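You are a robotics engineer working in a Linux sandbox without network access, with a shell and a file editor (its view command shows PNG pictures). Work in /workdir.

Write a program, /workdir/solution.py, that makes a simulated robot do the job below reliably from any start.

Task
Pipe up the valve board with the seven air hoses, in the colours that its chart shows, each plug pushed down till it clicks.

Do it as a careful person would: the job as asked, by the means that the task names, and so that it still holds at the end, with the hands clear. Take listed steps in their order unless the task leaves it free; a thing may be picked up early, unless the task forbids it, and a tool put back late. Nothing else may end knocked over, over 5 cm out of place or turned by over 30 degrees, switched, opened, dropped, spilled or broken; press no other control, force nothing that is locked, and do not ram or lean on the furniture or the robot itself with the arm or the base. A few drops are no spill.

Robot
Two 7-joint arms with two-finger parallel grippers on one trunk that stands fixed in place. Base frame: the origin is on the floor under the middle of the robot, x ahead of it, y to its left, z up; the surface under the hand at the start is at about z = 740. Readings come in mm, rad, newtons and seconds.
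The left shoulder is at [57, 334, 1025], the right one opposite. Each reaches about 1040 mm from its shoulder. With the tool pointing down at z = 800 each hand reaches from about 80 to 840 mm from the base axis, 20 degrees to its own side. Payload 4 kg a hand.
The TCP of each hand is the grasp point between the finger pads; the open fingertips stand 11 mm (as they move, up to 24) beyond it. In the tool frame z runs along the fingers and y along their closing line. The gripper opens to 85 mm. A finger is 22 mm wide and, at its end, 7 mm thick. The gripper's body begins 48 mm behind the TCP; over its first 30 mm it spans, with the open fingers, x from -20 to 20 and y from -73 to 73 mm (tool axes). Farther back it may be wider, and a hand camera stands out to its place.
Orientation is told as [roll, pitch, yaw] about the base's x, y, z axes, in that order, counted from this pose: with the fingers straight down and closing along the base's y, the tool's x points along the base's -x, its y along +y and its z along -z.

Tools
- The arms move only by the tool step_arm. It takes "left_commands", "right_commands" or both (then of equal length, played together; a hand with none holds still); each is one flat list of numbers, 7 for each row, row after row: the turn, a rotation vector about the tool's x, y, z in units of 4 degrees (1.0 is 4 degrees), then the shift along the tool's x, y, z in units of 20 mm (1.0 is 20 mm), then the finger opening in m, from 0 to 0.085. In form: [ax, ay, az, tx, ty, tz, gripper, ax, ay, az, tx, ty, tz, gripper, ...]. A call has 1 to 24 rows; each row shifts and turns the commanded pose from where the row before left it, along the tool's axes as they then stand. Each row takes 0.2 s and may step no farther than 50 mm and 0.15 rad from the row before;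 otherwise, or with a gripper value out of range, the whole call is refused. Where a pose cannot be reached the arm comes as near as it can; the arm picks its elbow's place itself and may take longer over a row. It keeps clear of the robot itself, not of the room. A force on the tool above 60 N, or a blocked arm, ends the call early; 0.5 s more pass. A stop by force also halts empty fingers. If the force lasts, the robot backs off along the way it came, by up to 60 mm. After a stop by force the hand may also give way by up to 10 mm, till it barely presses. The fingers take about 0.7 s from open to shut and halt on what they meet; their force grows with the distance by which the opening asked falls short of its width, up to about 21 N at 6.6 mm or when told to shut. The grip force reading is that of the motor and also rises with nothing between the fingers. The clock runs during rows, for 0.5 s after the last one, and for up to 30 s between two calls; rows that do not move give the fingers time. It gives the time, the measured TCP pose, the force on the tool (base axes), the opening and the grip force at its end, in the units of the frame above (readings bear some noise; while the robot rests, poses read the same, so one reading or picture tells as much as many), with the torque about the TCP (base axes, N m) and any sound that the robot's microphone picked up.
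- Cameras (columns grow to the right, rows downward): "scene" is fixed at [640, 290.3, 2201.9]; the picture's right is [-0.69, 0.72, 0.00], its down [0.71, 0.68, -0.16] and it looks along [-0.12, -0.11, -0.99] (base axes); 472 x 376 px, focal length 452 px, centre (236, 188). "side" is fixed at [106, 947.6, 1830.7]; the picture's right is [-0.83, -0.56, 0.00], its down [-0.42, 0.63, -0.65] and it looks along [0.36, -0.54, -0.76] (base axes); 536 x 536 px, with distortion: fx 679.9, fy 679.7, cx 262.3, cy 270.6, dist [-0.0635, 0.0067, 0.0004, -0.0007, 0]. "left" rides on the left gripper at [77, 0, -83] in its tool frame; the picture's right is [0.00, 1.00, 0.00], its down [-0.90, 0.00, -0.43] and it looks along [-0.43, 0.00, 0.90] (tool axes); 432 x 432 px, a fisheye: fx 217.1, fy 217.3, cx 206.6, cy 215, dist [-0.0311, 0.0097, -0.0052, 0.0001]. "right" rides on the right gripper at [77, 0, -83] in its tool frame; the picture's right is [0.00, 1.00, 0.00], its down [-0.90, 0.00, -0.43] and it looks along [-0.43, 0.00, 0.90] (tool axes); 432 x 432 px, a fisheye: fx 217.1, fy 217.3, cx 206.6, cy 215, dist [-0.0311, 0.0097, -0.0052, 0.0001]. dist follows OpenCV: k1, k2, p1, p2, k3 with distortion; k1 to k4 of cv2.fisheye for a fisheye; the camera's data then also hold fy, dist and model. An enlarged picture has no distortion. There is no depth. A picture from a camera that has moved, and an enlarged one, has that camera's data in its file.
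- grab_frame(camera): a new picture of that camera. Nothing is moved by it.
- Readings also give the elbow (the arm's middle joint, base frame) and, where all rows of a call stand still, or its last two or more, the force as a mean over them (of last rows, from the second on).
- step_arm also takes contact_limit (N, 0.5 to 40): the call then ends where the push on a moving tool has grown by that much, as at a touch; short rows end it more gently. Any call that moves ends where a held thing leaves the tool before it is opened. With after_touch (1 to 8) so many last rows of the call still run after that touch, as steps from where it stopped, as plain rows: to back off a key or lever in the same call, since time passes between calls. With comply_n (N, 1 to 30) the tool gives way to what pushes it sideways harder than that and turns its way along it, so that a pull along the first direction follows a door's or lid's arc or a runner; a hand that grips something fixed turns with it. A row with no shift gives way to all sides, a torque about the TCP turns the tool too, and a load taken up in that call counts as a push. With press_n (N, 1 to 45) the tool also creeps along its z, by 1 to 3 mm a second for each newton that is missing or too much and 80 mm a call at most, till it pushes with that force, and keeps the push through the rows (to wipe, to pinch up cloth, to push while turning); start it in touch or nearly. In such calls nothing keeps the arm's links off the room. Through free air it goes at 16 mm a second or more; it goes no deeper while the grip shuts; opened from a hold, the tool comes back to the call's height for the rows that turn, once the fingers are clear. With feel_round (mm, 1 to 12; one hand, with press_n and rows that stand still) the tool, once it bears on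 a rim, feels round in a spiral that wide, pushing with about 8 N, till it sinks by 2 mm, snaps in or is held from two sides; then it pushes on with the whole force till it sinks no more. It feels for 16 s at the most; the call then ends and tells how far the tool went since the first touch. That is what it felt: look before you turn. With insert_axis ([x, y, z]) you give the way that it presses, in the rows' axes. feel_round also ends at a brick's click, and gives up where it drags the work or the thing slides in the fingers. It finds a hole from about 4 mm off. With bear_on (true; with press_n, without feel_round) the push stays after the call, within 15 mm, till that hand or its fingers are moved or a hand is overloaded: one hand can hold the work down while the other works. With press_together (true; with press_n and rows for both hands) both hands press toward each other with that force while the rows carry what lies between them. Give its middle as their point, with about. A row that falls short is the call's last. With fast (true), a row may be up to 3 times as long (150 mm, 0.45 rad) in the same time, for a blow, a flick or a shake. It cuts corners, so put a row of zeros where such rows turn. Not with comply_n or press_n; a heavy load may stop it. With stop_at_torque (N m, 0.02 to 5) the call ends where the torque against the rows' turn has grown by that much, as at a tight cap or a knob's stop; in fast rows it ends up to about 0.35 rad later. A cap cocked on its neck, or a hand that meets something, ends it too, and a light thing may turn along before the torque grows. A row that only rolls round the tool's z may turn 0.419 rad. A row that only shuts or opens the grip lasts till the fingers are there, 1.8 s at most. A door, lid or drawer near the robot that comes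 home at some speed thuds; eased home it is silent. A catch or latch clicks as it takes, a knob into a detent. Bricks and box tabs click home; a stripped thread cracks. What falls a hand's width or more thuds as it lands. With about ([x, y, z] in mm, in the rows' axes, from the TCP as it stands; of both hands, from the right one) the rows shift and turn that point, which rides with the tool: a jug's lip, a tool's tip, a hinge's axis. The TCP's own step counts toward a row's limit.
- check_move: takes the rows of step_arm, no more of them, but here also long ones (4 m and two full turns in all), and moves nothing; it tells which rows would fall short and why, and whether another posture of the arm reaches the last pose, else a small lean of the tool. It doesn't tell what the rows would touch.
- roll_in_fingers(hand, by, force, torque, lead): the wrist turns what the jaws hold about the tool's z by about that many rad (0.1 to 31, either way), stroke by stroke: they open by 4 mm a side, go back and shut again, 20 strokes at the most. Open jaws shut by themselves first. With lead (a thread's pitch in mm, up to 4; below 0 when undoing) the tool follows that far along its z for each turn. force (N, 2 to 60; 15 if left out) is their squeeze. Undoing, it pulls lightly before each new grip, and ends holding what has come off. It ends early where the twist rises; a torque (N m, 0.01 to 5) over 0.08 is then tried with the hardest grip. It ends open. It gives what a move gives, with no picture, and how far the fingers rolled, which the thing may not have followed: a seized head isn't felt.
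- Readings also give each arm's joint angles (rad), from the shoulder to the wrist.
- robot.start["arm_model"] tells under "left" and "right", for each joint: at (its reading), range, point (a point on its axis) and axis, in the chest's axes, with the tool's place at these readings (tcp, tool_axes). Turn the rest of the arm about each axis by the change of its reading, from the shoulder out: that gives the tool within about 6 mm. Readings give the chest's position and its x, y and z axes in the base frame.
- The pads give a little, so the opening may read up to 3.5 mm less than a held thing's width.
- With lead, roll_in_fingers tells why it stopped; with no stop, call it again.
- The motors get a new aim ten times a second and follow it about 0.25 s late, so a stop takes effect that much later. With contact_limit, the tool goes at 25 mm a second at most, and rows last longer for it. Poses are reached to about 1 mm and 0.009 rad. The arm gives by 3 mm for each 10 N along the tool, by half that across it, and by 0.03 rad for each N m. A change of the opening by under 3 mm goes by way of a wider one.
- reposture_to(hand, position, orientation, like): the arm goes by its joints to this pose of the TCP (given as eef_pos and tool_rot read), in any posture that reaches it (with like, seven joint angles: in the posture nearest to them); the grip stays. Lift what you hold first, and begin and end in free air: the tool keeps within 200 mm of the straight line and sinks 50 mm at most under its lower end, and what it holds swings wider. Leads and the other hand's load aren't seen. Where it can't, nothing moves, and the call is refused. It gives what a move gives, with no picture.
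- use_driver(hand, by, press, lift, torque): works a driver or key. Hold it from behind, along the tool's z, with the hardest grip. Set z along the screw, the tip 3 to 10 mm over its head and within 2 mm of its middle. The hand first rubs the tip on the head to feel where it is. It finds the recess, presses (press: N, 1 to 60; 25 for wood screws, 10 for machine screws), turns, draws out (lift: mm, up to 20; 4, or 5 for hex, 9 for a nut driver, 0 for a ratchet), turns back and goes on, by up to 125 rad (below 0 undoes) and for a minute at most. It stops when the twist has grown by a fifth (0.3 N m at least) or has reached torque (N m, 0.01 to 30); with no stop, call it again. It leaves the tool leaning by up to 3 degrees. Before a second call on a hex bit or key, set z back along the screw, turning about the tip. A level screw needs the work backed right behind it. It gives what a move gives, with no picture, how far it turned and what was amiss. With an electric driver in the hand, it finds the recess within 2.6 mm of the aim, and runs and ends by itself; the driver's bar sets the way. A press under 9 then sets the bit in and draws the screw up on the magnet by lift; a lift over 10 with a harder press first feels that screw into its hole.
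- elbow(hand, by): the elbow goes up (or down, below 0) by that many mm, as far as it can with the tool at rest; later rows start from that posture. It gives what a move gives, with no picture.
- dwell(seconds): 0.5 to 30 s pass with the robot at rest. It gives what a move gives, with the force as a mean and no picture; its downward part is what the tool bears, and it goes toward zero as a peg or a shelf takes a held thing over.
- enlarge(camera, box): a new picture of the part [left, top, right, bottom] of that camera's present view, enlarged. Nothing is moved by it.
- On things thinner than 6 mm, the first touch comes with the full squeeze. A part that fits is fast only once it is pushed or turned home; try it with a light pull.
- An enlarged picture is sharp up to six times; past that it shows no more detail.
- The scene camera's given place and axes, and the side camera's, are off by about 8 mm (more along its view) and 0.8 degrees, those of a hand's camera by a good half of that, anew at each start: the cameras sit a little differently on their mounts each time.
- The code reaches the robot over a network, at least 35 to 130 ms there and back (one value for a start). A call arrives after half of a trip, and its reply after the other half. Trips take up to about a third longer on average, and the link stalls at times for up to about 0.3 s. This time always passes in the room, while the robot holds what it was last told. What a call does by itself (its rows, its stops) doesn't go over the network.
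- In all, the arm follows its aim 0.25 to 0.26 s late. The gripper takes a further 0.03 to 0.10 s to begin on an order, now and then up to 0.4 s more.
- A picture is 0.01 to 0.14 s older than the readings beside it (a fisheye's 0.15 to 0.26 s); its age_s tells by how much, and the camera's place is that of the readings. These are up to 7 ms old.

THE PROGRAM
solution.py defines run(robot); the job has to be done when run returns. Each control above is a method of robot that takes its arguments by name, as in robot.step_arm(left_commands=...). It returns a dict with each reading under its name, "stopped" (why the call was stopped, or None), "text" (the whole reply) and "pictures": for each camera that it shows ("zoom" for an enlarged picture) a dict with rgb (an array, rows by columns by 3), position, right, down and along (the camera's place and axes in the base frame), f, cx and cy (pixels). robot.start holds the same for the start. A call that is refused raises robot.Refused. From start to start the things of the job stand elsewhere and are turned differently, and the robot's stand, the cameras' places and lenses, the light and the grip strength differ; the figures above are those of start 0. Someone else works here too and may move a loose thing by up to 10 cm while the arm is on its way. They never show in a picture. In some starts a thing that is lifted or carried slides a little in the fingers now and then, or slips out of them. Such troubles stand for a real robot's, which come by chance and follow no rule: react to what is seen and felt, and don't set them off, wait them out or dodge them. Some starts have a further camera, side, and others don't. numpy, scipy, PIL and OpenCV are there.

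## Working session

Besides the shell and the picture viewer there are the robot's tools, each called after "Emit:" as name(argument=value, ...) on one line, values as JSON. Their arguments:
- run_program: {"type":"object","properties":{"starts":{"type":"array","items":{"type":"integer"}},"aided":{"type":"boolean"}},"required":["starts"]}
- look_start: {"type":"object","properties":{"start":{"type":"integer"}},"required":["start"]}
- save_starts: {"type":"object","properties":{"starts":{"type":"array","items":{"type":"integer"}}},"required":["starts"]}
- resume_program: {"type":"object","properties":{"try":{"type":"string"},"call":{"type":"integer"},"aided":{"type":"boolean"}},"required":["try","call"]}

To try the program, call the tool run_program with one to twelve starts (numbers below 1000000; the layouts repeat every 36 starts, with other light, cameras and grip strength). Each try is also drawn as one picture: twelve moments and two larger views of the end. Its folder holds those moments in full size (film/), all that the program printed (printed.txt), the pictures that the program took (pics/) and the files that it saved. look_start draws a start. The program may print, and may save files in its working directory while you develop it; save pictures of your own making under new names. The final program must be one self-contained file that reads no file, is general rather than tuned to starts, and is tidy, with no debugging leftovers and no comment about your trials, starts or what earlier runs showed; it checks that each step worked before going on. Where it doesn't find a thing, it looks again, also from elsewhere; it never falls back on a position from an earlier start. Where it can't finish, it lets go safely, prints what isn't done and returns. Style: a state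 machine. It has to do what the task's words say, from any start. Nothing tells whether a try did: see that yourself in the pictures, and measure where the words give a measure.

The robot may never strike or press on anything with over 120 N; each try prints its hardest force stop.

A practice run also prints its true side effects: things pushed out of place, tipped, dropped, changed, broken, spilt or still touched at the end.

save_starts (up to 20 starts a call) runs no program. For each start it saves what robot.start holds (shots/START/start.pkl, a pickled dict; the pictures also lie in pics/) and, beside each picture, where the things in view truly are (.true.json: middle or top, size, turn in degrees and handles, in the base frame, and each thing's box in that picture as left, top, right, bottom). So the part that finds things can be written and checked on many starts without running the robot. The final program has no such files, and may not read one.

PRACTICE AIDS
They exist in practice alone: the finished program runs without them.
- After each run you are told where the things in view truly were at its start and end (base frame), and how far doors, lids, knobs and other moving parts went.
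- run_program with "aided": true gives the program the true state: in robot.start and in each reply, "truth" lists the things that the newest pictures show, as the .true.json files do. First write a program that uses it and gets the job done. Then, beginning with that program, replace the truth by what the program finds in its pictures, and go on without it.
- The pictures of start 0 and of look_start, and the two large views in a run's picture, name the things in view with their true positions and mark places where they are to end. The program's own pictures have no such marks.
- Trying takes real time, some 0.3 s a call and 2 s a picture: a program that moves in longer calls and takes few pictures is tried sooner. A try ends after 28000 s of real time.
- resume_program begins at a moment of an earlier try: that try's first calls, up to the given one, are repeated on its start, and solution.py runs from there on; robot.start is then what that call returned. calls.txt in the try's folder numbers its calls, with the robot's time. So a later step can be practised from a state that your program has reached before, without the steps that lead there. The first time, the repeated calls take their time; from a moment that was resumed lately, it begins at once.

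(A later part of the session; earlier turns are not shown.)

```bash
cd /workdir; cat src/f_job.py
```

```text
class Job:
    """The state machine: each state is a method that returns the next one.

    A plug can only be pushed home in the slanted grasp, and that is only to be had in the air. So one hand lifts a hose
    by a plug, the other takes the plug that hangs down, they change places, and the first takes its plug anew.
    """

    def __init__(self, robot):
        self.robot = robot
        self.arms = Arms(robot)
        self.board = self.planner = None
        self.calibrated = False
        self.seated, self.skipped = set(), set()
        self.line = None  # the line of the chart that is in work
        self.held = {}  # for each hand that holds a plug: where the plug is in its tool frame
        self.fit = []  # the hands whose grasp is fit for pushing in, the upper one first
        self.hand = self.hose = self.plug = self.view = None  # what the next state works with
        self.yaws = self.escort = None
        self.missed = []  # places where a lying plug was not got
        self.shunned = {}  # for a port: the yaws at which a plug did not go in
        self.failed = None  # the state that did not work last
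        self.troubles = self.failed_takes = 0

    def run(self):
        state = self.decide
        while state:
            self.note("state", state.__name__)
            try:
                state = state()
            except Trouble as trouble:
                print("Trouble in %s: %s" % (state.__name__, trouble))
                self.note("TROUBLE", trouble)
                self.failed, state = state, self.recover

    def note(self, *words):
        pass

    # What is done and what is held

    @property
    def valve_hand(self):
        return self.line[3]

    @property
    def anchored(self):
        """Whether the hose in work is plugged into its valve."""
        return self.line is not None and self.line[0] in self.seated

    def waiting(self):
        """The lines of the chart that are not begun."""
        return [line for line in CHART if line[0] not in self.seated | self.skipped]

    def has_plug(self, hand):
        return 11 < self.arms.opening(hand) < 15

    def check_holding(self):
        for hand in self.held:
            if not self.has_plug(hand):
                raise Trouble("the %s hand has no plug in its fingers" % hand)

    def nose(self, hand):
        return self.held[hand].from_tool(self.arms.measured(hand)).nose

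    def look_in_hand(self, hand):
        """Where a hand's camera sees its plug."""
        return fit_carried(self.arms.look(hand, self.arms.point(hand, self.held[hand].middle)), self.held[hand])

    def check_sliding(self, hand):
        """Looks whether a plug has moved in the fingers since its taking, and if so notes where it is now."""
        before, now = self.held[hand], self.look_in_hand(hand)
        slid = now.score > 0.55 and (length(now.middle - before.middle) > 3 or abs(now.slant - before.slant) > 7)
        if slid:
            self.held[hand] = now.centred()
        self.note("in hand", hand, "SLID" if slid else "", now)

    # Poses and moves

    def side_pose(self, hand, x, y, z, pitch, yaw):
        """A pose in the board's frame, given for the left hand and mirrored for the right."""
        return self.arms.drawn_in(hand, pose(self.board.to_base([x, SIDE[hand] * y, z]), pitch, SIDE[hand] * yaw))

    def station_yaw(self, hand):
        return SIDE[self.valve_hand] * (VALVE_YAW if hand == self.valve_hand else CYLINDER_YAW)

    def holding_pose(self, hand, higher=0.0):
        """The pose in which a hand lets the free plug hang at the station; after a miss it turns the hose a little."""
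        held, yaw = self.held[hand], self.station_yaw(hand)
        pitch = -held.slant
        if held.slant > 60:
            pitch, yaw = HOLDING_PITCH, yaw - SIDE[self.valve_hand] * 180
        q = pose(np.zeros(3), pitch, yaw + SIDE[hand] * (0, 20, 40)[self.failed_takes % 3])
        return shifted(q, STATION * [1, SIDE[self.valve_hand], 1] + higher * UP - dangling(held, q).nose)

    def upright(self, hand, nose):
        return upright_pose(self.held[hand], nose, self.yaws[hand])

    def carry(self, speed, **ways):
        """Follows waypoints as far as the arms reach, and checks that no plug was lost on the way."""
        self.arms.go(speed, **{hand: [self.arms.drawn_in(hand, q) for q in way] for hand, way in ways.items()})
        self.check_holding()

    def rest(self, hand, stand=0):
        """Brings an empty hand to one of three stands from which it overlooks the table at its side."""
        x, y, yaw = ((-130, 390, 90), (-190, 330, 115), (-70, 360, 65))[stand % 3]
        q = self.side_pose(hand, x, y, TRAVEL_Z, -5, yaw)
        if self.arms.aim[hand][2] < TRAVEL_Z - 20:
            self.arms.go(**{hand: self.arms.drawn_in(hand, at_height(self.arms.aim[hand], TRAVEL_Z))})
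        self.arms.swing(hand, q)

    def close_on(self, hand, plug):
        self.arms.set_grip(hand, 0)
        self.held[hand] = plug.to_tool(self.arms.measured(hand)).centred()
        self.check_holding()

    def let_go(self, hand, opening, back=0.0):
        self.arms.set_grip(hand, opening)
        self.held.pop(hand, None)
        self.fit = [other for other in self.fit if other != hand]
        if back:
            self.arms.go(120, **{hand: self.arms.drawn_in(hand, drawn_back(self.arms.aim[hand], back))})

    # Looking for hoses

    def survey(self, hand):
        """Looks over the table at one hand's side: gives the view and the loose hoses, with which lie on which."""
        arms, side = self.arms, SIDE[hand]
        self.rest(hand, self.troubles)
        view = arms.look(hand)
        self.planner.note_chart(view, side)

        def hidden(grid):
            x, y, _ = np.moveaxis(self.board.to_board(grid), 2, 0)
            behind = x > np.where(np.abs(y) < 200, 50, self.planner.chart_edge[side])
            return self.board.covers(grid) | behind | (x < TABLE_FRONT) | (np.abs(y) > 590) | ~view.past_fingers(grid)

        middle = self.board.to_base([-130, side * 340, 0])[:2]
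        hoses = find_hoses(view, [plug for colour in COLOURS for plug in find_plugs(view, colour, middle - 250, middle + 250, hidden)])
        for a, b in itertools.combinations(hoses, 2):
            for i, j in crossings(a, b)[:4] if a.colour != b.colour else ():
                near = arms.look(hand, a.line[i], 36)
                under = unbroken(near, a, i) < unbroken(near, b, j)
                a.weave.append((i, under, b))
                b.weave.append((j, not under, a))
        self.note("survey", hand, self.planner.chart_edge, [(h.colour, len(h.plugs), "".join("OU"[int(u)] for _, u, _ in sorted(h.weave, key=lambda c: c[0]))) for h in hoses])
        return view, hoses

    def clutter(self, view, plug):
        """The share of the table under the fingers that other plugs and hoses cover, if a plug is taken by its body."""
        along, across = np.meshgrid(np.arange(-12, 12.1, 1.5), np.r_[-19:-9:1.5, 10:20:1.5])
        level = unit(plug.axis * [1, 1, 0])
        spots = plug.middle + along[..., None] * level + across[..., None] * np.cross(UP, level)
        tints = [view.sample(likeness(view.rgb, colour), view.project(spots)) for colour in COLOURS]
        return float(np.mean((np.max(tints, axis=0) > 0.25) & ~self.board.covers(spots)))

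    def was_missed(self, plug):
        return sum(length(place - plug.middle) < 15 for place in self.missed)

    # States

    def decide(self):
        """Chooses the next step from what the hands hold and what is plugged in."""
        if not self.calibrated:
            return self.locate_board
        if self.troubles > 9 or self.anchored and not self.fit:
            return self.lay_down if self.held else self.skip_line
        if self.anchored:
            return self.bring_to_cylinder
        if not self.held:
            return self.find_plug if self.waiting() else self.finish
        if self.failed_takes > 3 or not all(map(self.has_plug, self.held)):
            return self.lay_down
        if len(self.held) == 1:
            return self.hang
        return self.bring_to_valve if self.fit == [OTHER[self.valve_hand], self.valve_hand] else self.change_places

    def locate_board(self):
        arms = self.arms
        for hand in HANDS if self.troubles else ():
            arms.travel(hand, pose([380 + 60 * (self.troubles % 3), SIDE[hand] * 200, 1100], 0, SIDE[hand] * 30), TRAVEL_Z)
        self.board, match = find_board([arms.look(hand) for hand in HANDS])
        self.note("board", self.board.origin, self.board.yaw, match)
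        self.planner = Planner(arms, self.board, self.seated)
        arms.wall_y = self.board.origin[1] + WALL_Y
        for hand in sorted(HANDS, key=lambda hand: -SIDE[hand] * arms.aim[hand][1]):
            self.rest(hand)
        return self.calibrate

    def calibrate(self):
        """Each hand looks at the ports from three sides; that gives the board's place and how its camera sits."""
        arms, boards = self.arms, []
        for hand in HANDS:
            sightings = []
            for x, y, z, pitch, yaw in ((-170, 50, 930, 0, 170), (-100, 0, 895, 50, 90), (-40, 30, 930, -20, 40)):
                q = self.side_pose(hand, x, y, z, pitch, yaw)
                q[5] += arms.bearing(hand, q) if pitch < 0 else 0
                arms.travel(hand, arms.drawn_in(hand, q), 890)
                view = arms.look(hand)
                holes = {port: find_hole(view, self.board.port(port), 15) for port in PORTS}
                sightings += [(view, port, pixel) for port, pixel in holes.items() if pixel is not None]
            self.rest(hand)
            if len(sightings) < 12:
                raise Trouble("too few ports are seen")
            board, arms.mount[hand], error = fit_board_and_mount(sightings, self.board)
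            self.note("calibration", hand, len(sightings), board.origin, board.yaw, arms.mount[hand][0], error)
            boards.append(np.r_[board.origin[:2], board.yaw, board.origin[2]])
        if length(boards[0] - boards[1]) > 5:
            raise Trouble("the two hands see the board at different places")
        self.board = self.planner.board = Board(*np.mean(boards, axis=0))
        self.calibrated, self.troubles = True, 0
        return self.decide

    def find_plug(self):
        """Chooses the next line and a plug for it: inner ports first, and of crossed hoses the one that comes out best."""
        waiting, options = self.waiting(), []
        self.line, self.failed_takes = waiting[0], 0
        self.rest(OTHER[self.valve_hand])
        for hand in (self.valve_hand, OTHER[self.valve_hand]):
            view, hoses = self.survey(hand)
            for hose, (rank, line) in itertools.product(hoses, enumerate(waiting)):
                for plug in hose.plugs if hose.colour == line[2] else ():
                    cost = self.planner.best_grasp(hand, plug)[0] + 300 * self.clutter(view, plug) + 50 * max(0.7 - plug.score, 0)
                    cost += 150 * (len(hose.plugs) < 2) + 100 * self.was_missed(plug)
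                    cost += 50 * hose.extra_tangle(plug) - 40 * bool(hose.weave) + 200 * (hand != line[3])
                    cost += 30 * rank + sum(300 for inner in waiting[:rank] if inner[3] == line[3])
                    options.append((cost, line, hand, hose, plug, view))
            best = min(options, key=lambda option: option[0], default=[np.inf])
            if best[0] < 120:
                break
        if best[0] == np.inf:
            raise Trouble("no plug is found to take")
        _, self.line, self.hand, self.hose, self.plug, self.view = best
        self.note("way", round(best[0]), self.line[0], self.plug, self.hand, self.clutter(self.view, self.plug))
        crowded = self.clutter(self.view, self.plug) > 0.33 or self.was_missed(self.plug)
        return self.spread if crowded and self.troubles < 7 and self.failed != self.spread else self.pick

    def spread(self):
        """Drags a hose by a free part of it, so that its plug comes clear of what lies beside it."""
        arms, hand, options = self.arms, self.hand, []
        line = self.hose.line if self.plug is self.hose.plugs[0] else self.hose.line[::-1]
        for i in range(14, 44, 2):
            way = unit((line[i - 1] - line[i + 1]) * [1, 1, 0])
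            piece = Plug(self.hose.colour, np.r_[line[i, :2], TABLE_Z + 2] + way * BODY_LENGTH / 2, way)
            wished = self.board.to_board(line[i] + 70 * unit((line[i] - self.plug.middle) * [1, 1, 0]))
            limits = np.sort([[-280, SIDE[hand] * 235, 0], [20, SIDE[hand] * 520, 2000]], axis=0)
            goal = np.clip(wished, *limits)
            cost, roll = self.planner.best_grasp(hand, piece)
            cost += 400 * self.clutter(self.view, piece) + 2 * i + length(goal - wished)
            options.append((cost, self.planner.grasp_pose(hand, piece, roll), (self.board.to_base(goal) - line[i]) * [1, 1, 0]))
        cost, q, drag = min(options, key=lambda option: option[0])
        self.note("spread", cost, q, drag)
        if cost == np.inf:
            raise Trouble("the hose cannot be reached")
        self.troubles += 1
        arms.grip[hand] = 18.0
        arms.travel(hand, shifted(q, 14 * UP), 900)
        arms.move(options={"contact_limit": 6}, **{hand: q})
        arms.set_grip(hand, 0)
        pinched = arms.opening(hand) > 0.7
        if pinched:
            arms.go(60, **{hand: [arms.drawn_in(hand, shifted(q, by)) for by in (12 * UP, drag + 12 * UP, drag + 7 * UP)]})
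        self.let_go(hand, 18, back=60)
        if not pinched:
            raise Trouble("the hose was missed")
        return self.decide

    def pick(self):
        """Looks closely at a lying plug from two places, takes it by its body and lifts it."""
        arms, hand, plug = self.arms, self.hand, self.plug
        roll = self.planner.best_grasp(hand, plug)[1]
        planned = self.planner.grasp_pose(hand, plug, roll)

        def above(height):
            return shifted(on_turn(self.planner.grasp_pose(hand, plug, roll), planned[5]), height * UP)

        aside = unit(np.cross(UP, plug.axis))
        aside *= np.sign(aside @ (arms.shoulder[hand] - plug.nose))
        arms.grip[hand] = 21.0
        arms.travel(hand, arms.drawn_in(hand, shifted(planned, 85 * UP + 65 * aside)), 900)
        views = [arms.look(hand, plug.middle, 60)]
        sight = (self.view.position - plug.middle) / (self.view.position - plug.middle)[2]
        guesses = [plug.dipped(dip).shifted(sight * rise) for rise, dip in ((0, 0), (4, 15), (10, 0), (14, 20), (25, 30))]
        self.missed.append(plug.middle)
        plug = fit_lying(views, guesses, spread=(20, 20, 5), lean=0.1).grounded(self.board, views[-1].position)
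        self.note("first look", plug)
        if plug.score < 0.5:
            raise Trouble("the plug is not where it lay")
        arms.go(**{hand: [above(60), above(30)]})
        views.append(arms.look(hand, plug.middle))
        plug = fit_lying(views, [plug, plug.dipped(0).grounded(self.board, views[0].position)])
        plug = plug.grounded(self.board, views[-1].position)
        self.note("second look", plug)
        if plug.score < 0.4:
            raise Trouble("the two looks at the plug disagree")
        arms.go(100, **{hand: above(14)})
        arms.settle(hand, above(14))
        arms.move(options={"contact_limit": 6}, **{hand: above(0)})
        self.note("down", above(0), arms.measured(hand) - above(0), arms.force(hand), bool(arms.reading["stopped"]))
        if arms.measured(hand)[2] > above(5)[2]:
            raise Trouble("a finger has come down on something")
        self.close_on(hand, plug)
        self.carry(120, **{hand: [shifted(arms.aim[hand], 120 * UP)]})
        self.missed.pop()
        return self.decide

    def hang(self):
        """Lifts the held plug till the other one hangs free and any hose lifted along has slid off; then to the station."""
        arms, (holder,) = self.arms, self.held
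        hoisted = arms.drawn_in(holder, self.holding_pose(holder, HOISTED))
        if arms.aim[holder][2] < hoisted[2] - 120:
            self.rest(OTHER[holder])
            arms.swing(holder, self.planner.best_hoist(holder, np.r_[arms.aim[holder][:2], hoisted[2:]]))
        arms.swing(holder, hoisted)
        self.check_holding()
        return self.take

    def change_places(self):
        """The lower hand goes up with its plug and the upper one comes down past it; unless that sits well, it lets go."""
        arms = self.arms
        giver, holder = sorted(HANDS, key=lambda hand: -arms.aim[hand][2])
        start, yaw = dict(arms.aim), self.station_yaw(giver)
        end = {holder: self.holding_pose(holder, HOISTED)}
        place = dangling(self.held[holder], end[holder]).nose + 25 * UP - 20 * heading(yaw)
        apart = unit(heading(self.station_yaw(holder)) - heading(yaw))
        rolls = self.held[giver].slant > 60
        end[giver] = pose(place, -min(self.held[giver].slant, HOLDING_PITCH), yaw, self.held[giver].nose)
        ways = {holder: [], giver: []}
        for share in np.linspace(0, 1, 13)[1:]:
            for hand, out in ((holder, -90), (giver, 130)):
                ways[hand].append(shifted(start[hand] + share * (end[hand] - start[hand]), out * np.sin(np.pi * share) * apart))
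            if rolls:
                ways[giver][-1] = rolled(ways[giver][-1], start[giver], end[giver], share)
        self.carry(160, **ways)
        if giver in self.fit:
            self.fit = [holder, giver]
            return self.decide
        self.let_go(giver, 45, back=60)
        return self.take

    def take(self):
        """The free hand looks from two sides at the station, before and after the free plug is let down to it."""
        arms, (holder,) = self.arms, self.held
        hand, lowered = OTHER[holder], self.holding_pose(holder)
        expected, befores = dangling(self.held[holder], lowered), []
        looks = viewing_poses(expected, self.station_yaw(hand))[::SIDE[self.valve_hand] * (1 if hand != self.valve_hand else -1)]
        self.failed_takes += 1
        arms.grip[hand] = 60.0
        arms.swing(hand, looks[0])
        for q in looks:
            self.carry(150, **{hand: [q]})
            befores.append(arms.look(hand, expected.middle, 90))
        self.carry(50, **{holder: [lowered]})
        for _ in range(8):
            arms.wait(2.0)
            views = [arms.look(hand, expected.middle, 90) for _ in range(3)]
            motion = max(np.sum(novelty(view, views[0]) > 0.5) for view in views[1:])
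            self.note("motion", motion)
            if motion < 30:
                break
        self.carry(150, **{hand: [looks[0]]})
        self.hand, self.plug = hand, find_hanging([arms.look(hand, expected.middle, 90), views[-1]], befores, expected)
        self.note("expected", expected)
        self.note("taker sees", self.plug)
        if self.plug.score < 0.5:
            raise Trouble("no plug is seen to hang at the station")
        return self.grip_hanging

    def grip_hanging(self):
        """Shuts the fingers on the hanging plug and checks how it sits in them."""
        arms, hand, plug = self.arms, self.hand, self.plug
        q = taking_pose(plug, self.station_yaw(hand))
        if angle_between(plug.to_tool(q).axis, SLANTED.axis) > 10 or self.planner.strain(hand, q) == np.inf:
            raise Trouble("the plug does not hang well for taking")
        arms.grip[hand] = 32.0
        near = shifted(drawn_back(q, 40), -15 * heading(q[5]))
        self.carry(120, **{hand: [shifted(near, 30 * UP - 30 * heading(q[5])), near]})
        self.carry(60, **{hand: [q]})
        arms.settle(hand, q)
        self.close_on(hand, plug)
        seen = self.look_in_hand(hand)
        self.note("in hand", hand, "expected", self.held[hand])
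        self.note("in hand", hand, "taken", seen)
        self.held[hand] = seen.centred()
        if seen.score < 0.55 or length(seen.middle - SLANTED.middle) > 4.5 or abs(seen.slant - SLANTED.slant) > 11:
            raise Trouble("the plug does not sit well in the fingers")
        self.fit.append(hand)
        self.failed_takes = 0
        self.carry(80, **{hand: [shifted(arms.aim[hand], 30 * UP)]})
        return self.decide

    def bring_to_valve(self):
        """Brings the lower plug over its valve while the other hand holds the hose up and away."""
        self.hand, name = self.valve_hand, self.line[0]
        port, other = self.board.port(name), OTHER[self.valve_hand]
        yaw = self.planner.best_insertion(self.hand, name, SIDE[self.hand] * 270, self.shunned.get(name, ()))
        escort, other_yaw = self.planner.best_escort(self.hand, name, yaw)
        self.yaws = {self.hand: yaw, other: other_yaw}
        self.note("line", name, self.hand, round(yaw), round(other_yaw), escort)
        for speed, places in ((160, [np.r_[place[:2], CROSSING_Z] for place in (self.nose(self.hand), port)]), (100, [port + 20 * UP])):
            self.carry(speed, **{hand: [self.upright(hand, place + (hand == other) * escort) for place in places] for hand in HANDS})
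        self.check_sliding(self.hand)
        return self.enter

    def bring_to_cylinder(self):
        (hand,) = self.fit
        self.hand, name = hand, self.line[1]
        port = self.board.port(name)
        toward_valve = azimuth(self.board.port(self.line[0]) - port)
        self.yaws[hand] = self.planner.best_insertion(hand, name, toward_valve, self.shunned.get(name, ()), self.arms.aim[OTHER[hand]])
        self.note("cylinder", name, round(self.yaws[hand]), round(toward_valve))
        self.carry(140, **{hand: [self.upright(hand, port + 150 * UP)]})
        self.carry(80, **{hand: [self.upright(hand, port + 20 * UP)]})
        self.check_sliding(hand)
        return self.enter

    def enter(self):
        """Sets the plug's tip into its port, by feel where it meets the rim; a hose that lies over the port is brushed aside."""
        arms, hand, name = self.arms, self.hand, self.line[self.anchored]
        port = self.board.port(name)
        self.shunned.setdefault(name, []).append(self.yaws[hand])
        for brushing in (None, 180, 90):
            if brushing:
                side = port + 18 * heading(self.yaws[hand] + brushing)
                self.carry(40, **{hand: [shifted(arms.aim[hand], (port + 25 * UP - self.nose(hand)) * UP)]})
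                self.check_sliding(hand)
                places = side + 25 * UP, side + 14 * UP, 1.5 * port - 0.5 * side + 14 * UP, port + 15 * UP
                self.carry(40, **{hand: [self.upright(hand, place) for place in places]})
            arms.settle(hand, self.upright(hand, port + 16 * UP), within=0.5)
            arms.move(options={"contact_limit": 3}, **{hand: self.upright(hand, port + 4 * UP)})
            self.note("entered", name, self.nose(hand) - port, arms.force(hand), bool(arms.reading["stopped"]))
            if self.nose(hand)[2] > port[2] + 8:
                arms.feel_down(hand, 6, 6)
                self.note("felt", name, self.nose(hand) - port)
            self.check_holding()
            off = self.nose(hand) - port
            if "snap" in arms.heard or off[2] < 8.5 and length(off[:2]) < 6:
                return self.push_home
        raise Trouble("the plug does not find " + name)

    def push_home(self):
        """Pushes the plug down till it clicks; where it binds, tilts it a little about its tip and pushes again."""
        arms, hand, name = self.arms, self.hand, self.line[self.anchored]
        port, start, tip = self.board.port(name), arms.measured(hand), self.held[hand].at(TIP_LENGTH)
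        pivot, inward = arms.point(hand, tip), unit((arms.shoulder[hand] - port) * [1, 1, 0])
        for tilt in (0, 7, -7):
            if tilt and "snap" not in arms.heard:
                arms.move(20, **{hand: [start, pose(pivot, start[4] + tilt, start[5], tip, start[3])]})
            if "snap" not in arms.heard:
                way = 4 * inward + (port - 15 * UP - self.nose(hand)) * UP
                arms.move(options={"contact_limit": 24}, **{hand: shifted(arms.measured(hand), way)})
                self.note("pushed", name, tilt, self.nose(hand) - port, arms.heard, arms.force(hand))
            if "snap" in arms.heard:
                self.seated.add(name)
                self.troubles, self.missed, self.failed = 0, [], None
                self.line = None if name == self.line[1] else self.line
                return self.release
        raise Trouble("the plug does not click into " + name)

    def release(self):
        arms, hand = self.arms, self.hand
        arms.move(**{hand: arms.measured(hand)})
        self.note("peek")
        self.let_go(hand, 24)
        back = shifted(drawn_back(arms.aim[hand], 70), -15 * heading(arms.aim[hand][5]))
        way = [drawn_back(arms.aim[hand], 35), back, at_height(back, TRAVEL_Z)]
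        arms.go(50, options={"contact_limit": 4}, **{hand: [arms.drawn_in(hand, q) for q in way]})
        self.rest(hand)
        self.note("peek")
        return self.decide

    def lay_down(self):
        """Lays the hose on the table at a hand's side, or its free end beside its valve, and lets go of it."""
        arms = self.arms
        if len(self.held) == 2:
            self.let_go(min(HANDS, key=lambda hand: arms.aim[hand][2]), 45, back=60)
        (hand,) = self.held
        self.rest(OTHER[hand])
        if not self.anchored:
            arms.travel(hand, self.side_pose(hand, -20, 330, 1130, 0, 90), 1280)
            arms.go(120, **{hand: self.side_pose(hand, -220, 330, 830, 0, 90)})
        arms.move(options={"contact_limit": 3}, **{hand: at_height(arms.aim[hand], TABLE_Z + (90 if self.anchored else 30))})
        self.let_go(hand, 45, back=60)
        return self.decide

    def skip_line(self):
        self.skipped.add(self.line[0])
        self.line, self.troubles, self.missed = None, 0, []
        return self.decide

    def recover(self):
        """Takes stock of the hands after a step that did not work, and brings them up into free air."""
        arms = self.arms
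        self.troubles += 1
        if self.troubles > 14 or self.troubles > 3 and not self.calibrated:
            return self.finish
        if "other arm" in arms.reading["text"]:
            arms.part()
        for hand in list(self.held):
            if not 0.7 < arms.opening(hand) < 15:
                self.let_go(hand, 45, back=60)
        self.fit = [hand for hand in self.fit if self.has_plug(hand)]
        for hand in set(HANDS) - set(self.held):
            if arms.aim[hand][2] < TRAVEL_Z - 20:
                arms.go(100, **{hand: arms.drawn_in(hand, drawn_back(arms.aim[hand], 50))})
        heights = sorted(arms.aim[hand][2] for hand in self.held)
        rise = max((least - z for least, z in zip((TRAVEL_Z, HANGING_Z), heights)), default=0)
        rise = min(rise, HANGING_Z - max(heights, default=0))
        if rise > 20:
            arms.move(100, **{hand: arms.drawn_in(hand, shifted(arms.aim[hand], rise * UP)) for hand in self.held})
        first_miss = self.failed in (self.enter, self.push_home) and len(self.shunned[self.line[self.anchored]]) % 2
        if len(self.held) == 2 and not first_miss:
            self.let_go(min(HANDS, key=lambda hand: (self.has_plug(hand), arms.aim[hand][2])), 45, back=60)
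        return self.decide

    def finish(self):
        for hand in HANDS if self.board else ():
            try:
                if hand in self.held:
                    self.let_go(hand, 45, back=45)
                self.rest(hand)
            except Trouble as trouble:
                print("The %s hand could not be drawn clear: %s" % (hand, trouble))
        missing = [port for line in CHART for port in line[:2] if port not in self.seated]
        print("Not plugged in: " + ", ".join(missing) if missing else "All seven hoses are plugged in.")
        return None


def run(robot):
    Job(robot).run()
```

```bash
cd /workdir; cat src/c_hanging.py src/c_held.py src/d_arms.py
```

```text
def novelty(view, before):
    """How much each pixel of an enlarged view differs from an earlier view from about the same place."""
    now = view.rgb.astype(np.float32)
    behind = view.sample(before.rgb.astype(np.float32), before.project(view.position + 350 * view.rays()))
    behind *= np.median((now + 1) / (behind + 1))
    try:
        warp = cv2.findTransformECC(now.mean(axis=2), behind.mean(axis=2), np.eye(2, 3, dtype=np.float32), cv2.MOTION_AFFINE,
                                    (cv2.TERM_CRITERIA_COUNT, 8, 0), None, 3)[1]
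        behind = cv2.warpAffine(behind, warp, now.shape[1::-1], flags=cv2.INTER_LINEAR | cv2.WARP_INVERSE_MAP,
                                borderMode=cv2.BORDER_REPLICATE)
    except cv2.error:
        pass
    return np.linalg.norm(cv2.GaussianBlur(log_picture(now) - log_picture(behind), (0, 0), 0.6), axis=2)


def hanging_sights(view, change, expected):
    """Lines of sight to what looks most like an upright plug near an expected place."""
    sight = unit(expected.middle - view.position)
    up, right = np.mgrid[-36:33:1.0, -100:100:1.0]
    across = unit(np.cross(UP, sight))
    grid = expected.middle + up[..., None] * np.cross(sight, across) + right[..., None] * across
    pixels = view.project(grid)
    tint = view.sample(change / (change + 0.2), pixels) * view.shows(pixels)
    score = np.max([plug_scores(tint, cell, (-24, -12, 0, 12, 24))[0] for cell in (0.9, 1.1, 1.3)], axis=0)
    peaks = np.argwhere((score == cv2.dilate(score, np.ones((11, 11), np.uint8))) & (score > 0.03))
    return sorted(((score[i, j], unit(grid[i, j] - view.position)) for i, j in peaks), key=lambda sight: -sight[0])[:5]


def hanging_scores(view, change, noses, axes, gap):
    """How well places of a plug explain the edges in a view and the outline of what is new in it."""
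    steps = edge_steps(view, np.dstack([log_picture(view.rgb), change]), noses, axes, gap)
    outline = np.delete(steps[..., 3], range(1, len(RIMS)), axis=1)
    return 0.6 * edge_scores(steps[..., :3]) + 0.4 * np.mean(outline / (np.abs(outline) + 0.12), axis=1)


def find_hanging(views, befores, expected):
    """The plug that has come to hang near an expected place: found where its sights in two views cross, then fitted."""
    changes, guesses, chance = [novelty(*pair) for pair in zip(views, befores)], [], np.random.default_rng(0)

    def doubt(middles):
        return np.sum(((middles - expected.middle) / [400, 400, 90]) ** 2, axis=-1)

    for (a, one), (b, other) in itertools.product(*(hanging_sights(*pair, expected) for pair in zip(views, changes))):
        steps = np.linalg.lstsq(np.c_[one, -other], views[1].position - views[0].position, rcond=None)[0]
        ends = views[0].position + steps[0] * one, views[1].position + steps[1] * other
        guesses.append((length(ends[0] - ends[1]) / 20 + 4 * doubt(np.mean(ends, axis=0)) - a - b, np.mean(ends, axis=0)))
    middles = [middle for _, middle in sorted(guesses, key=lambda guess: guess[0])[:4]] or [expected.middle]
    best = np.c_[middles, np.zeros((len(middles), 2))]
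    for gap, scatter, kept in ((1.4, 3.0, 60), (1.1, 1.4, 40), (0.8, 0.9, 20), (0.6, 0.5, 10), (0.45, 0.3, 5), (0.4, 0.15, 1)):
        steps = chance.normal(size=(len(best), 4000 // len(best), 5)) * scatter * np.array([0.8, 0.8, 1.3, 0.05, 0.05])
        x = np.vstack([best, (best[:, None] + steps).reshape(-1, 5)])
        axes = unit(np.c_[x[:, 3:], -np.ones(len(x))])
        noses = x[:, :3] + axes * BODY_LENGTH / 2
        scores = np.array([hanging_scores(*pair, noses, axes, gap) for pair in zip(views, changes)])
        order = np.argsort(doubt(x[:, :3]) - scores.mean(axis=0))[:kept]
        best = x[order]
    return Plug(expected.colour, noses[order[0]], axes[order[0]], float(scores[:, order[0]].min()))


# The edges of a plug that is seen from behind and aside. Rims: station, radius, weight, and whether the side toward
# the hose is the lighter one (1) or may be either (0). Sides: two stations and a radius.
RIMS = ((11.6, 2.9, 0.6, 0), (-0.6, 6.6, 1.5, 0), (-26.7, 6.0, 0.7, 1), (-28.3, 5.9, 0.7, 0), (-28.1, 3.7, 0.7, 0),
        (-34.7, 3.35, 1.5, 1))
SIDES = ((4, 10, 3.5), (-6, -2, 6.25), (-26, -15, 6.0), (-34, -30, 3.55))


def plug_edges():
    """Points along the edges and their normals, each as station, way toward the camera and way aside."""
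    angles, zero = np.linspace(-1.1, 1.1, 9), np.zeros(9)
    edges = [(np.c_[zero + s, r * np.cos(angles), r * np.sin(angles)], np.c_[zero + 1, zero, zero]) for s, r, _, _ in RIMS]
    edges += [(np.c_[np.linspace(a, b, 9), zero + r * r / 130, zero + sign * r], np.c_[zero, zero, zero + sign])
              for a, b, r in SIDES for sign in (-1, 1)]
    return np.array(edges).swapaxes(0, 1).reshape(2, -1, 3)


def edge_steps(view, image, noses, axes, gap):
    """For each of many places of a plug: how far an image's channels drop across each edge, outward or toward the tip."""
    points, normals = plug_edges()
    image = cv2.GaussianBlur(image, (0, 0), 0.6 * gap * view.f / length(noses.mean(axis=0) - view.position))
    aside = unit(np.cross(axes, view.position - noses))
    frames = np.stack([axes, np.cross(aside, axes), aside], axis=1)
    rear, front = (view.sample(image, view.project(noses[:, None] + (points + k * normals) @ frames)) for k in (-gap, gap))
    return (rear - front).reshape(len(noses), len(points) // 9, 9, -1).mean(axis=2)


def edge_scores(steps):
    """How well places of a plug explain a picture's edges, from the steps in its three channels."""
    weights, signed = np.r_[np.array(RIMS)[:, 2:], [(0.35, 0)] * 2 * len(SIDES)].T
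    sizes = np.linalg.norm(steps, axis=2) * (steps.sum(axis=2) * signed >= 0)
    return sizes / (sizes + 0.12) @ weights / weights.sum()


def log_picture(rgb):
    return np.log(rgb.astype(np.float32) + 20)


def fit_held(view, guess, doubt, sideways):
    """Where a plug is between the fingers; doubt(noses, axes) weighs against places that are unlikely."""
    view, chance = view.in_tool_frame(), np.random.default_rng(0)
    sight = unit((guess.middle - view.position) * [1, 0, 1])
    ways = np.array([sight[::-1] * [1, 0, -1], sight, [0, 1, 0]])

    def places(x):
        slants = (guess.slant + x[:, 3]) * DEG
        axes = np.c_[np.sin(slants), np.zeros(len(x)), np.cos(slants)]
        return guess.middle + x[:, :3] @ ways + axes * BODY_LENGTH / 2, axes

    x = np.array(list(itertools.product(0.35 * np.arange(-30, 31), range(-12, 13, 3), sideways, range(-30, 31, 2))), float)
    x = x[np.argsort(doubt(*places(x)))[:12000]]
    for gap, kept in ((0.35, 60), (0.25, 20), (0.2, 5), (0.2, 1)):
        scores = edge_scores(edge_steps(view, log_picture(view.rgb), *places(x), gap))
        order = np.argsort(doubt(*places(x)) - scores)[:kept]
        best = x[order]
        scatter = chance.normal(size=(kept, 2400 // kept, 4)) * np.array([0.6, 4, 0.6, 3]) * gap
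        x = np.vstack([best, (best[:, None] + scatter).reshape(-1, 4)])
    (nose,), (axis,) = places(best)
    return Plug(guess.colour, nose, axis, float(scores[order[0]]))


def surprise(off, usual):
    return 0.02 * np.log1p((off / usual) ** 2)


def fit_carried(view, held):
    """The plug in the fingers, where it may have slid along itself or turned since it was last seen."""
    def doubt(noses, axes):
        shifts = noses - axes * BODY_LENGTH / 2 - held.middle
        along = shifts @ held.axis
        return (surprise(along, 1.5) + surprise(np.linalg.norm(shifts - along[:, None] * held.axis, axis=1), 0.7)
                + surprise(np.linalg.norm(axes - held.axis, axis=1), 4 * DEG))

    return fit_held(view, held, doubt, (0,))


class Trouble(Exception):
    """A step did not work."""


class Linkage:
    """One arm's joints."""

    def __init__(self, start, hand):
        model, chest, axes = start["arm_model"][hand], np.array(start["chest position"]), np.array(start["chest axes"])
        self.zero = np.array(model["at"])
        self.points = chest + np.vstack([model["point"], model["tcp"]]) @ axes
        self.axes = np.vstack([model["axis"], model["tool_axes"]]) @ axes
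        self.shoulder, self.side = self.points[1], SIDE[hand]

    def placed(self, joints):
        """Points on the seven joints and the TCP; the joints' axes and the tool's."""
        points, axes = self.points.copy(), self.axes.copy()
        for i, change in enumerate(joints - self.zero):
            rotation = turn(axes[i] * change)
            points[i:] = (points[i:] - points[i]) @ rotation.T + points[i]
            axes[i:] = axes[i:] @ rotation.T
        return points, axes

    def follow(self, joints, q):
        """The joints after the least change that reaches a near pose."""
        for _ in range(3):
            points, axes = self.placed(joints)
            rates = np.r_[np.cross(axes[:7], points[7] - points[:7]).T / 1000, axes[:7].T]
            miss = np.r_[(q[:3] - points[7]) / 1000, turn_vector(tool_axes(q[3:]) @ axes[7:])]
            joints = joints + rates.T @ np.linalg.solve(rates @ rates.T + 1e-4 * np.eye(6), miss)
        return joints

    def plain(self, q):
        """About the joints that reach a pose with the elbow straight up."""
        to_wrist = wrist(q) - self.shoulder
        span, ahead = np.clip(length(to_wrist), 200, REACH), unit(to_wrist * [1, 1, 0])
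        lean = np.arccos(unit(to_wrist)[2]) - np.arccos((span ** 2 + UPPER_ARM ** 2 - FOREARM ** 2) / (2 * span * UPPER_ARM))
        bend = np.arccos((span ** 2 - UPPER_ARM ** 2 - FOREARM ** 2) / (2 * UPPER_ARM * FOREARM))
        along, left = ahead * np.sin(lean + bend) + UP * np.cos(lean + bend), np.cross(UP, ahead)
        hand = np.array([np.cross(left, along), left, along]) @ tool_axes(q[3:]) * [-1, -1, 1]
        twist, fold, spin = np.arctan2(hand[1, 2], hand[0, 2]), np.arccos(hand[2, 2]), np.arctan2(hand[2, 1], -hand[2, 0])
        return np.array([-self.side * azimuth(ahead) * DEG, lean, 0, bend, self.side * twist, fold, self.side * spin])

    def line(self, joints):
        """Points along the middle of the arm."""
        points = self.placed(joints)[0]
        corners = points[1], points[3], points[5], (points[5] + points[7]) / 2
        return np.vstack([np.linspace(a, b, 6) for a, b in zip(corners, corners[1:])])


class Arms:
    """Moves the two hands through poses [x, y, z, roll, pitch, yaw], with the yaw counted on past a half turn."""

    def __init__(self, robot):
        self.robot = robot
        self.reading = robot.start
        self.aim = {hand: np.zeros(6) for hand in HANDS}
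        self.grip = {hand: 85.0 for hand in HANDS}
        self.mount = {hand: (CAMERA_AT, CAMERA_AXES) for hand in HANDS}
        self.linkage = {hand: Linkage(robot.start, hand) for hand in HANDS}
        self.shoulder = {hand: self.linkage[hand].shoulder for hand in HANDS}
        self.heard = ""
        self.wall_y = -np.inf
        for hand in HANDS:
            self.take_bearings(hand)

    def note(self, *words):
        pass

    def take_bearings(self, hand):
        """Takes the measured pose as the aim, its yaw on the turn that the last joint stands in."""
        q = self.measured(hand)
        self.aim[hand][5] = self.bearing(hand, q) + SIDE[hand] * (180 - self.joints(hand)[6] / DEG)
        self.aim[hand] = self.measured(hand)

    def bearing(self, hand, q):
        return azimuth(wrist(q) - self.shoulder[hand])

    def wound(self, hand, q):
        """How far into its turn the last joint stands at a pose: it goes from 5 to 355 degrees."""
        return SIDE[hand] * (q[5] - self.bearing(hand, q))

    def unwound(self, hand, q):
        """The same pose with its yaw on the turn that the last joint can reach."""
        return np.r_[q[:5], q[5] - SIDE[hand] * 360 * (self.wound(hand, q) // 360)]

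    def measured(self, hand):
        return on_turn(np.r_[self.reading[hand + "_eef_pos"], np.degrees(self.reading[hand + "_tool_rot"])], self.aim[hand][5])

    def point(self, hand, tool_point):
        q = self.measured(hand)
        return q[:3] + tool_axes(q[3:]) @ tool_point

    def opening(self, hand):
        return self.reading[hand + "_opening"]

    def force(self, hand):
        return np.array(self.reading[hand + "_wrist_force"])

    def tracks(self, ways, speed):
        """Rows of poses along the hands' waypoints, which they pass together, easing in and out."""
        ways = {hand: np.vstack([self.aim[hand], way]) for hand, way in ways.items()}
        rows = {}
        for hand, way in ways.items():
            step = np.diff(way, axis=0)
            turned = np.hypot(np.abs(step[:, 3]) + np.abs(step[:, 5]), step[:, 4])
            rows[hand] = np.maximum(np.linalg.norm(step[:, :3], axis=1) / (0.2 * speed), turned / 8)
        marks = np.r_[0, np.cumsum(np.max(list(rows.values()), axis=0) + 1e-6)]
        longest = marks[-1]
        pace = np.ones(int(np.ceil(longest + (1.1 if longest > 2 else 0))))
        if longest > 2:
            pace[[0, -1]] = 0.5, 0.4
        share = np.cumsum(pace) / pace.sum()
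        return {hand: np.column_stack([np.interp(share * longest, marks, column) for column in way.T])
                for hand, way in ways.items()}

    def commands(self, tracks):
        commands = {}
        for hand, track in tracks.items():
            rows = []
            for a, b in zip(np.vstack([self.aim[hand], track]), track):
                axes = tool_axes(a[3:])
                rows += [*turn_vector(axes.T @ tool_axes(b[3:])) / (4 * DEG), *(b[:3] - a[:3]) @ axes / 20, self.grip[hand] / 1000]
            commands[hand + "_commands"] = [float(value) for value in rows]
        return commands

    def move(self, speed=230.0, options=None, **ways):
        """Follows the waypoints; tells whether the hands got to their ends."""
        tracks = self.tracks(ways, speed)
        self.heard = ""
        for first in range(0, len(next(iter(tracks.values()))), 24):
            part = {hand: track[first:first + 24] for hand, track in tracks.items()}
            try:
                self.reading = self.robot.step_arm(**self.commands(part), **(options or {}))
            except self.robot.Refused as refusal:
                raise Trouble("a move was refused: %s" % refusal)
            self.heard += " ".join(line for line in self.reading["text"].splitlines() if "heard" in line)
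            cut_short = bool(self.reading["stopped"]) or "out of reach" in self.reading["text"]
            for hand, track in part.items():
                self.aim[hand] = track[-1]
                if cut_short:
                    self.take_bearings(hand)
            if cut_short:
                return False
        return True

    def go(self, speed=230.0, options=None, **ways):
        if not self.move(speed, options, **ways):
            raise Trouble("a hand was stopped on its way: " + (self.reading["stopped"] or "out of reach"))

    def settle(self, hand, q, within=0.6):
        """Steps off what a move has left between the tool and a pose."""
        for _ in range(2):
            miss = self.measured(hand) - q
            if length(miss[:3]) < within and length(miss[3:]) < 0.6:
                break
            self.aim[hand] = self.measured(hand)
            self.go(**{hand: q})

    def feel_down(self, hand, force, radius):
        """Presses the tool straight down and feels round for a hole."""
        down = -UP @ tool_axes(self.aim[hand][3:])
        self.move(options={"press_n": force, "feel_round": radius, "insert_axis": down.tolist()}, **{hand: self.aim[hand]})
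        self.take_bearings(hand)

    def set_grip(self, hand, opening):
        self.grip[hand] = opening
        self.move(**{hand: self.aim[hand]})

    def joints(self, hand):
        return np.array(self.reading[hand + "_joint angles"])

    def swing(self, hand, q):
        """Goes through free air to a pose by the joints, ending with the elbow up; where that is refused, by rows."""
        like = self.linkage[hand].follow(self.linkage[hand].plain(q), q)
        if np.abs(like - self.joints(hand)).max() < 0.03:
            return
        try:
            self.reading = self.robot.reposture_to(hand=hand, position=q[:3].tolist(), like=like.tolist(),
                                                   orientation=(((q[3:] + 180) % 360 - 180) * DEG).tolist())
        except self.robot.Refused as refusal:
            self.note("refused", hand, q, refusal)
            self.go(160, **{hand: [self.drawn_in(hand, step) for step in np.linspace(self.aim[hand], q, 7)[1:]]})
        self.take_bearings(hand)
        if self.reading["stopped"] or length(self.aim[hand][:3] - q[:3]) > 20:
            raise Trouble("the %s arm did not get to its pose" % hand)

    def travel(self, hand, q, height):
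        """Rises to a height, crosses over, by the joints where the hand turns far, and comes down to a pose."""
        start, end = (self.drawn_in(hand, at_height(p, max(p[2], height))) for p in (self.aim[hand], q))
        if length(end[3:] - start[3:]) < 35:
            return self.go(**{hand: [start, end, q]})
        if start[2] > self.aim[hand][2] + 5:
            self.go(**{hand: start})
        self.swing(hand, end)
        if end[2] > q[2]:
            self.go(**{hand: q})

    def part(self):
        """Moves the hands apart where the arms have come too near each other; a low hand goes no lower."""
        a, b = (self.linkage[hand].line(self.joints(hand)) for hand in HANDS)
        i, j = np.unravel_index(np.linalg.norm(a[:, None] - b, axis=2).argmin(), (len(a), len(b)))
        for hand in sorted(HANDS, key=lambda hand: -self.aim[hand][2]):
            q = shifted(self.aim[hand], 45 * SIDE[hand] * unit(a[i] - b[j]))
            self.move(100, **{hand: self.drawn_in(hand, at_height(q, max(q[2], min(self.aim[hand][2], 1000))))})

    def wait(self, seconds):
        self.reading = self.robot.dwell(seconds=seconds)

    def look(self, hand, point=None, half=50):
        """The hand camera's whole picture, or the enlarged part of it round a point."""
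        if point is None:
            picture = self.robot.grab_frame(camera=hand)["pictures"][hand]
        else:
            whole = View(self.robot.start["pictures"][hand], np.zeros(3))
            q = self.measured(hand)
            whole.position, whole.axes = self.point(hand, self.mount[hand][0]), tool_axes(q[3:]) @ self.mount[hand][1]
            u, v = np.clip(whole.project(point), half, np.array(whole.rgb.shape[1::-1]) - half).astype(int).tolist()
            picture = self.robot.enlarge(camera=hand, box=[u - half, v - half, u + half, v + half])["pictures"]["zoom"]
        return View(picture, self.reading[hand + "_eef_pos"], self.mount[hand])

    def stretch(self, hand, q):
        """Distance from shoulder to wrist at a pose."""
        return length(wrist(q) - self.shoulder[hand])

    def drawn_in(self, hand, q):
        """The pose, shifted off the wall and toward the shoulder as far as the wrist's size and the arm's length ask."""
        toward = unit((self.shoulder[hand] - q[:3]) * [1, 1, 0])
        for step in range(0, 400, 5):
            nearer = shifted(q, step * toward)
            nearer[1] += max(self.wall_y + WRIST_ROOM - wrist(nearer)[1], 0)
            if self.stretch(hand, nearer) < REACH - 8 or length((self.shoulder[hand] - nearer[:3])[:2]) < 200:
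                break
        return nearer
```

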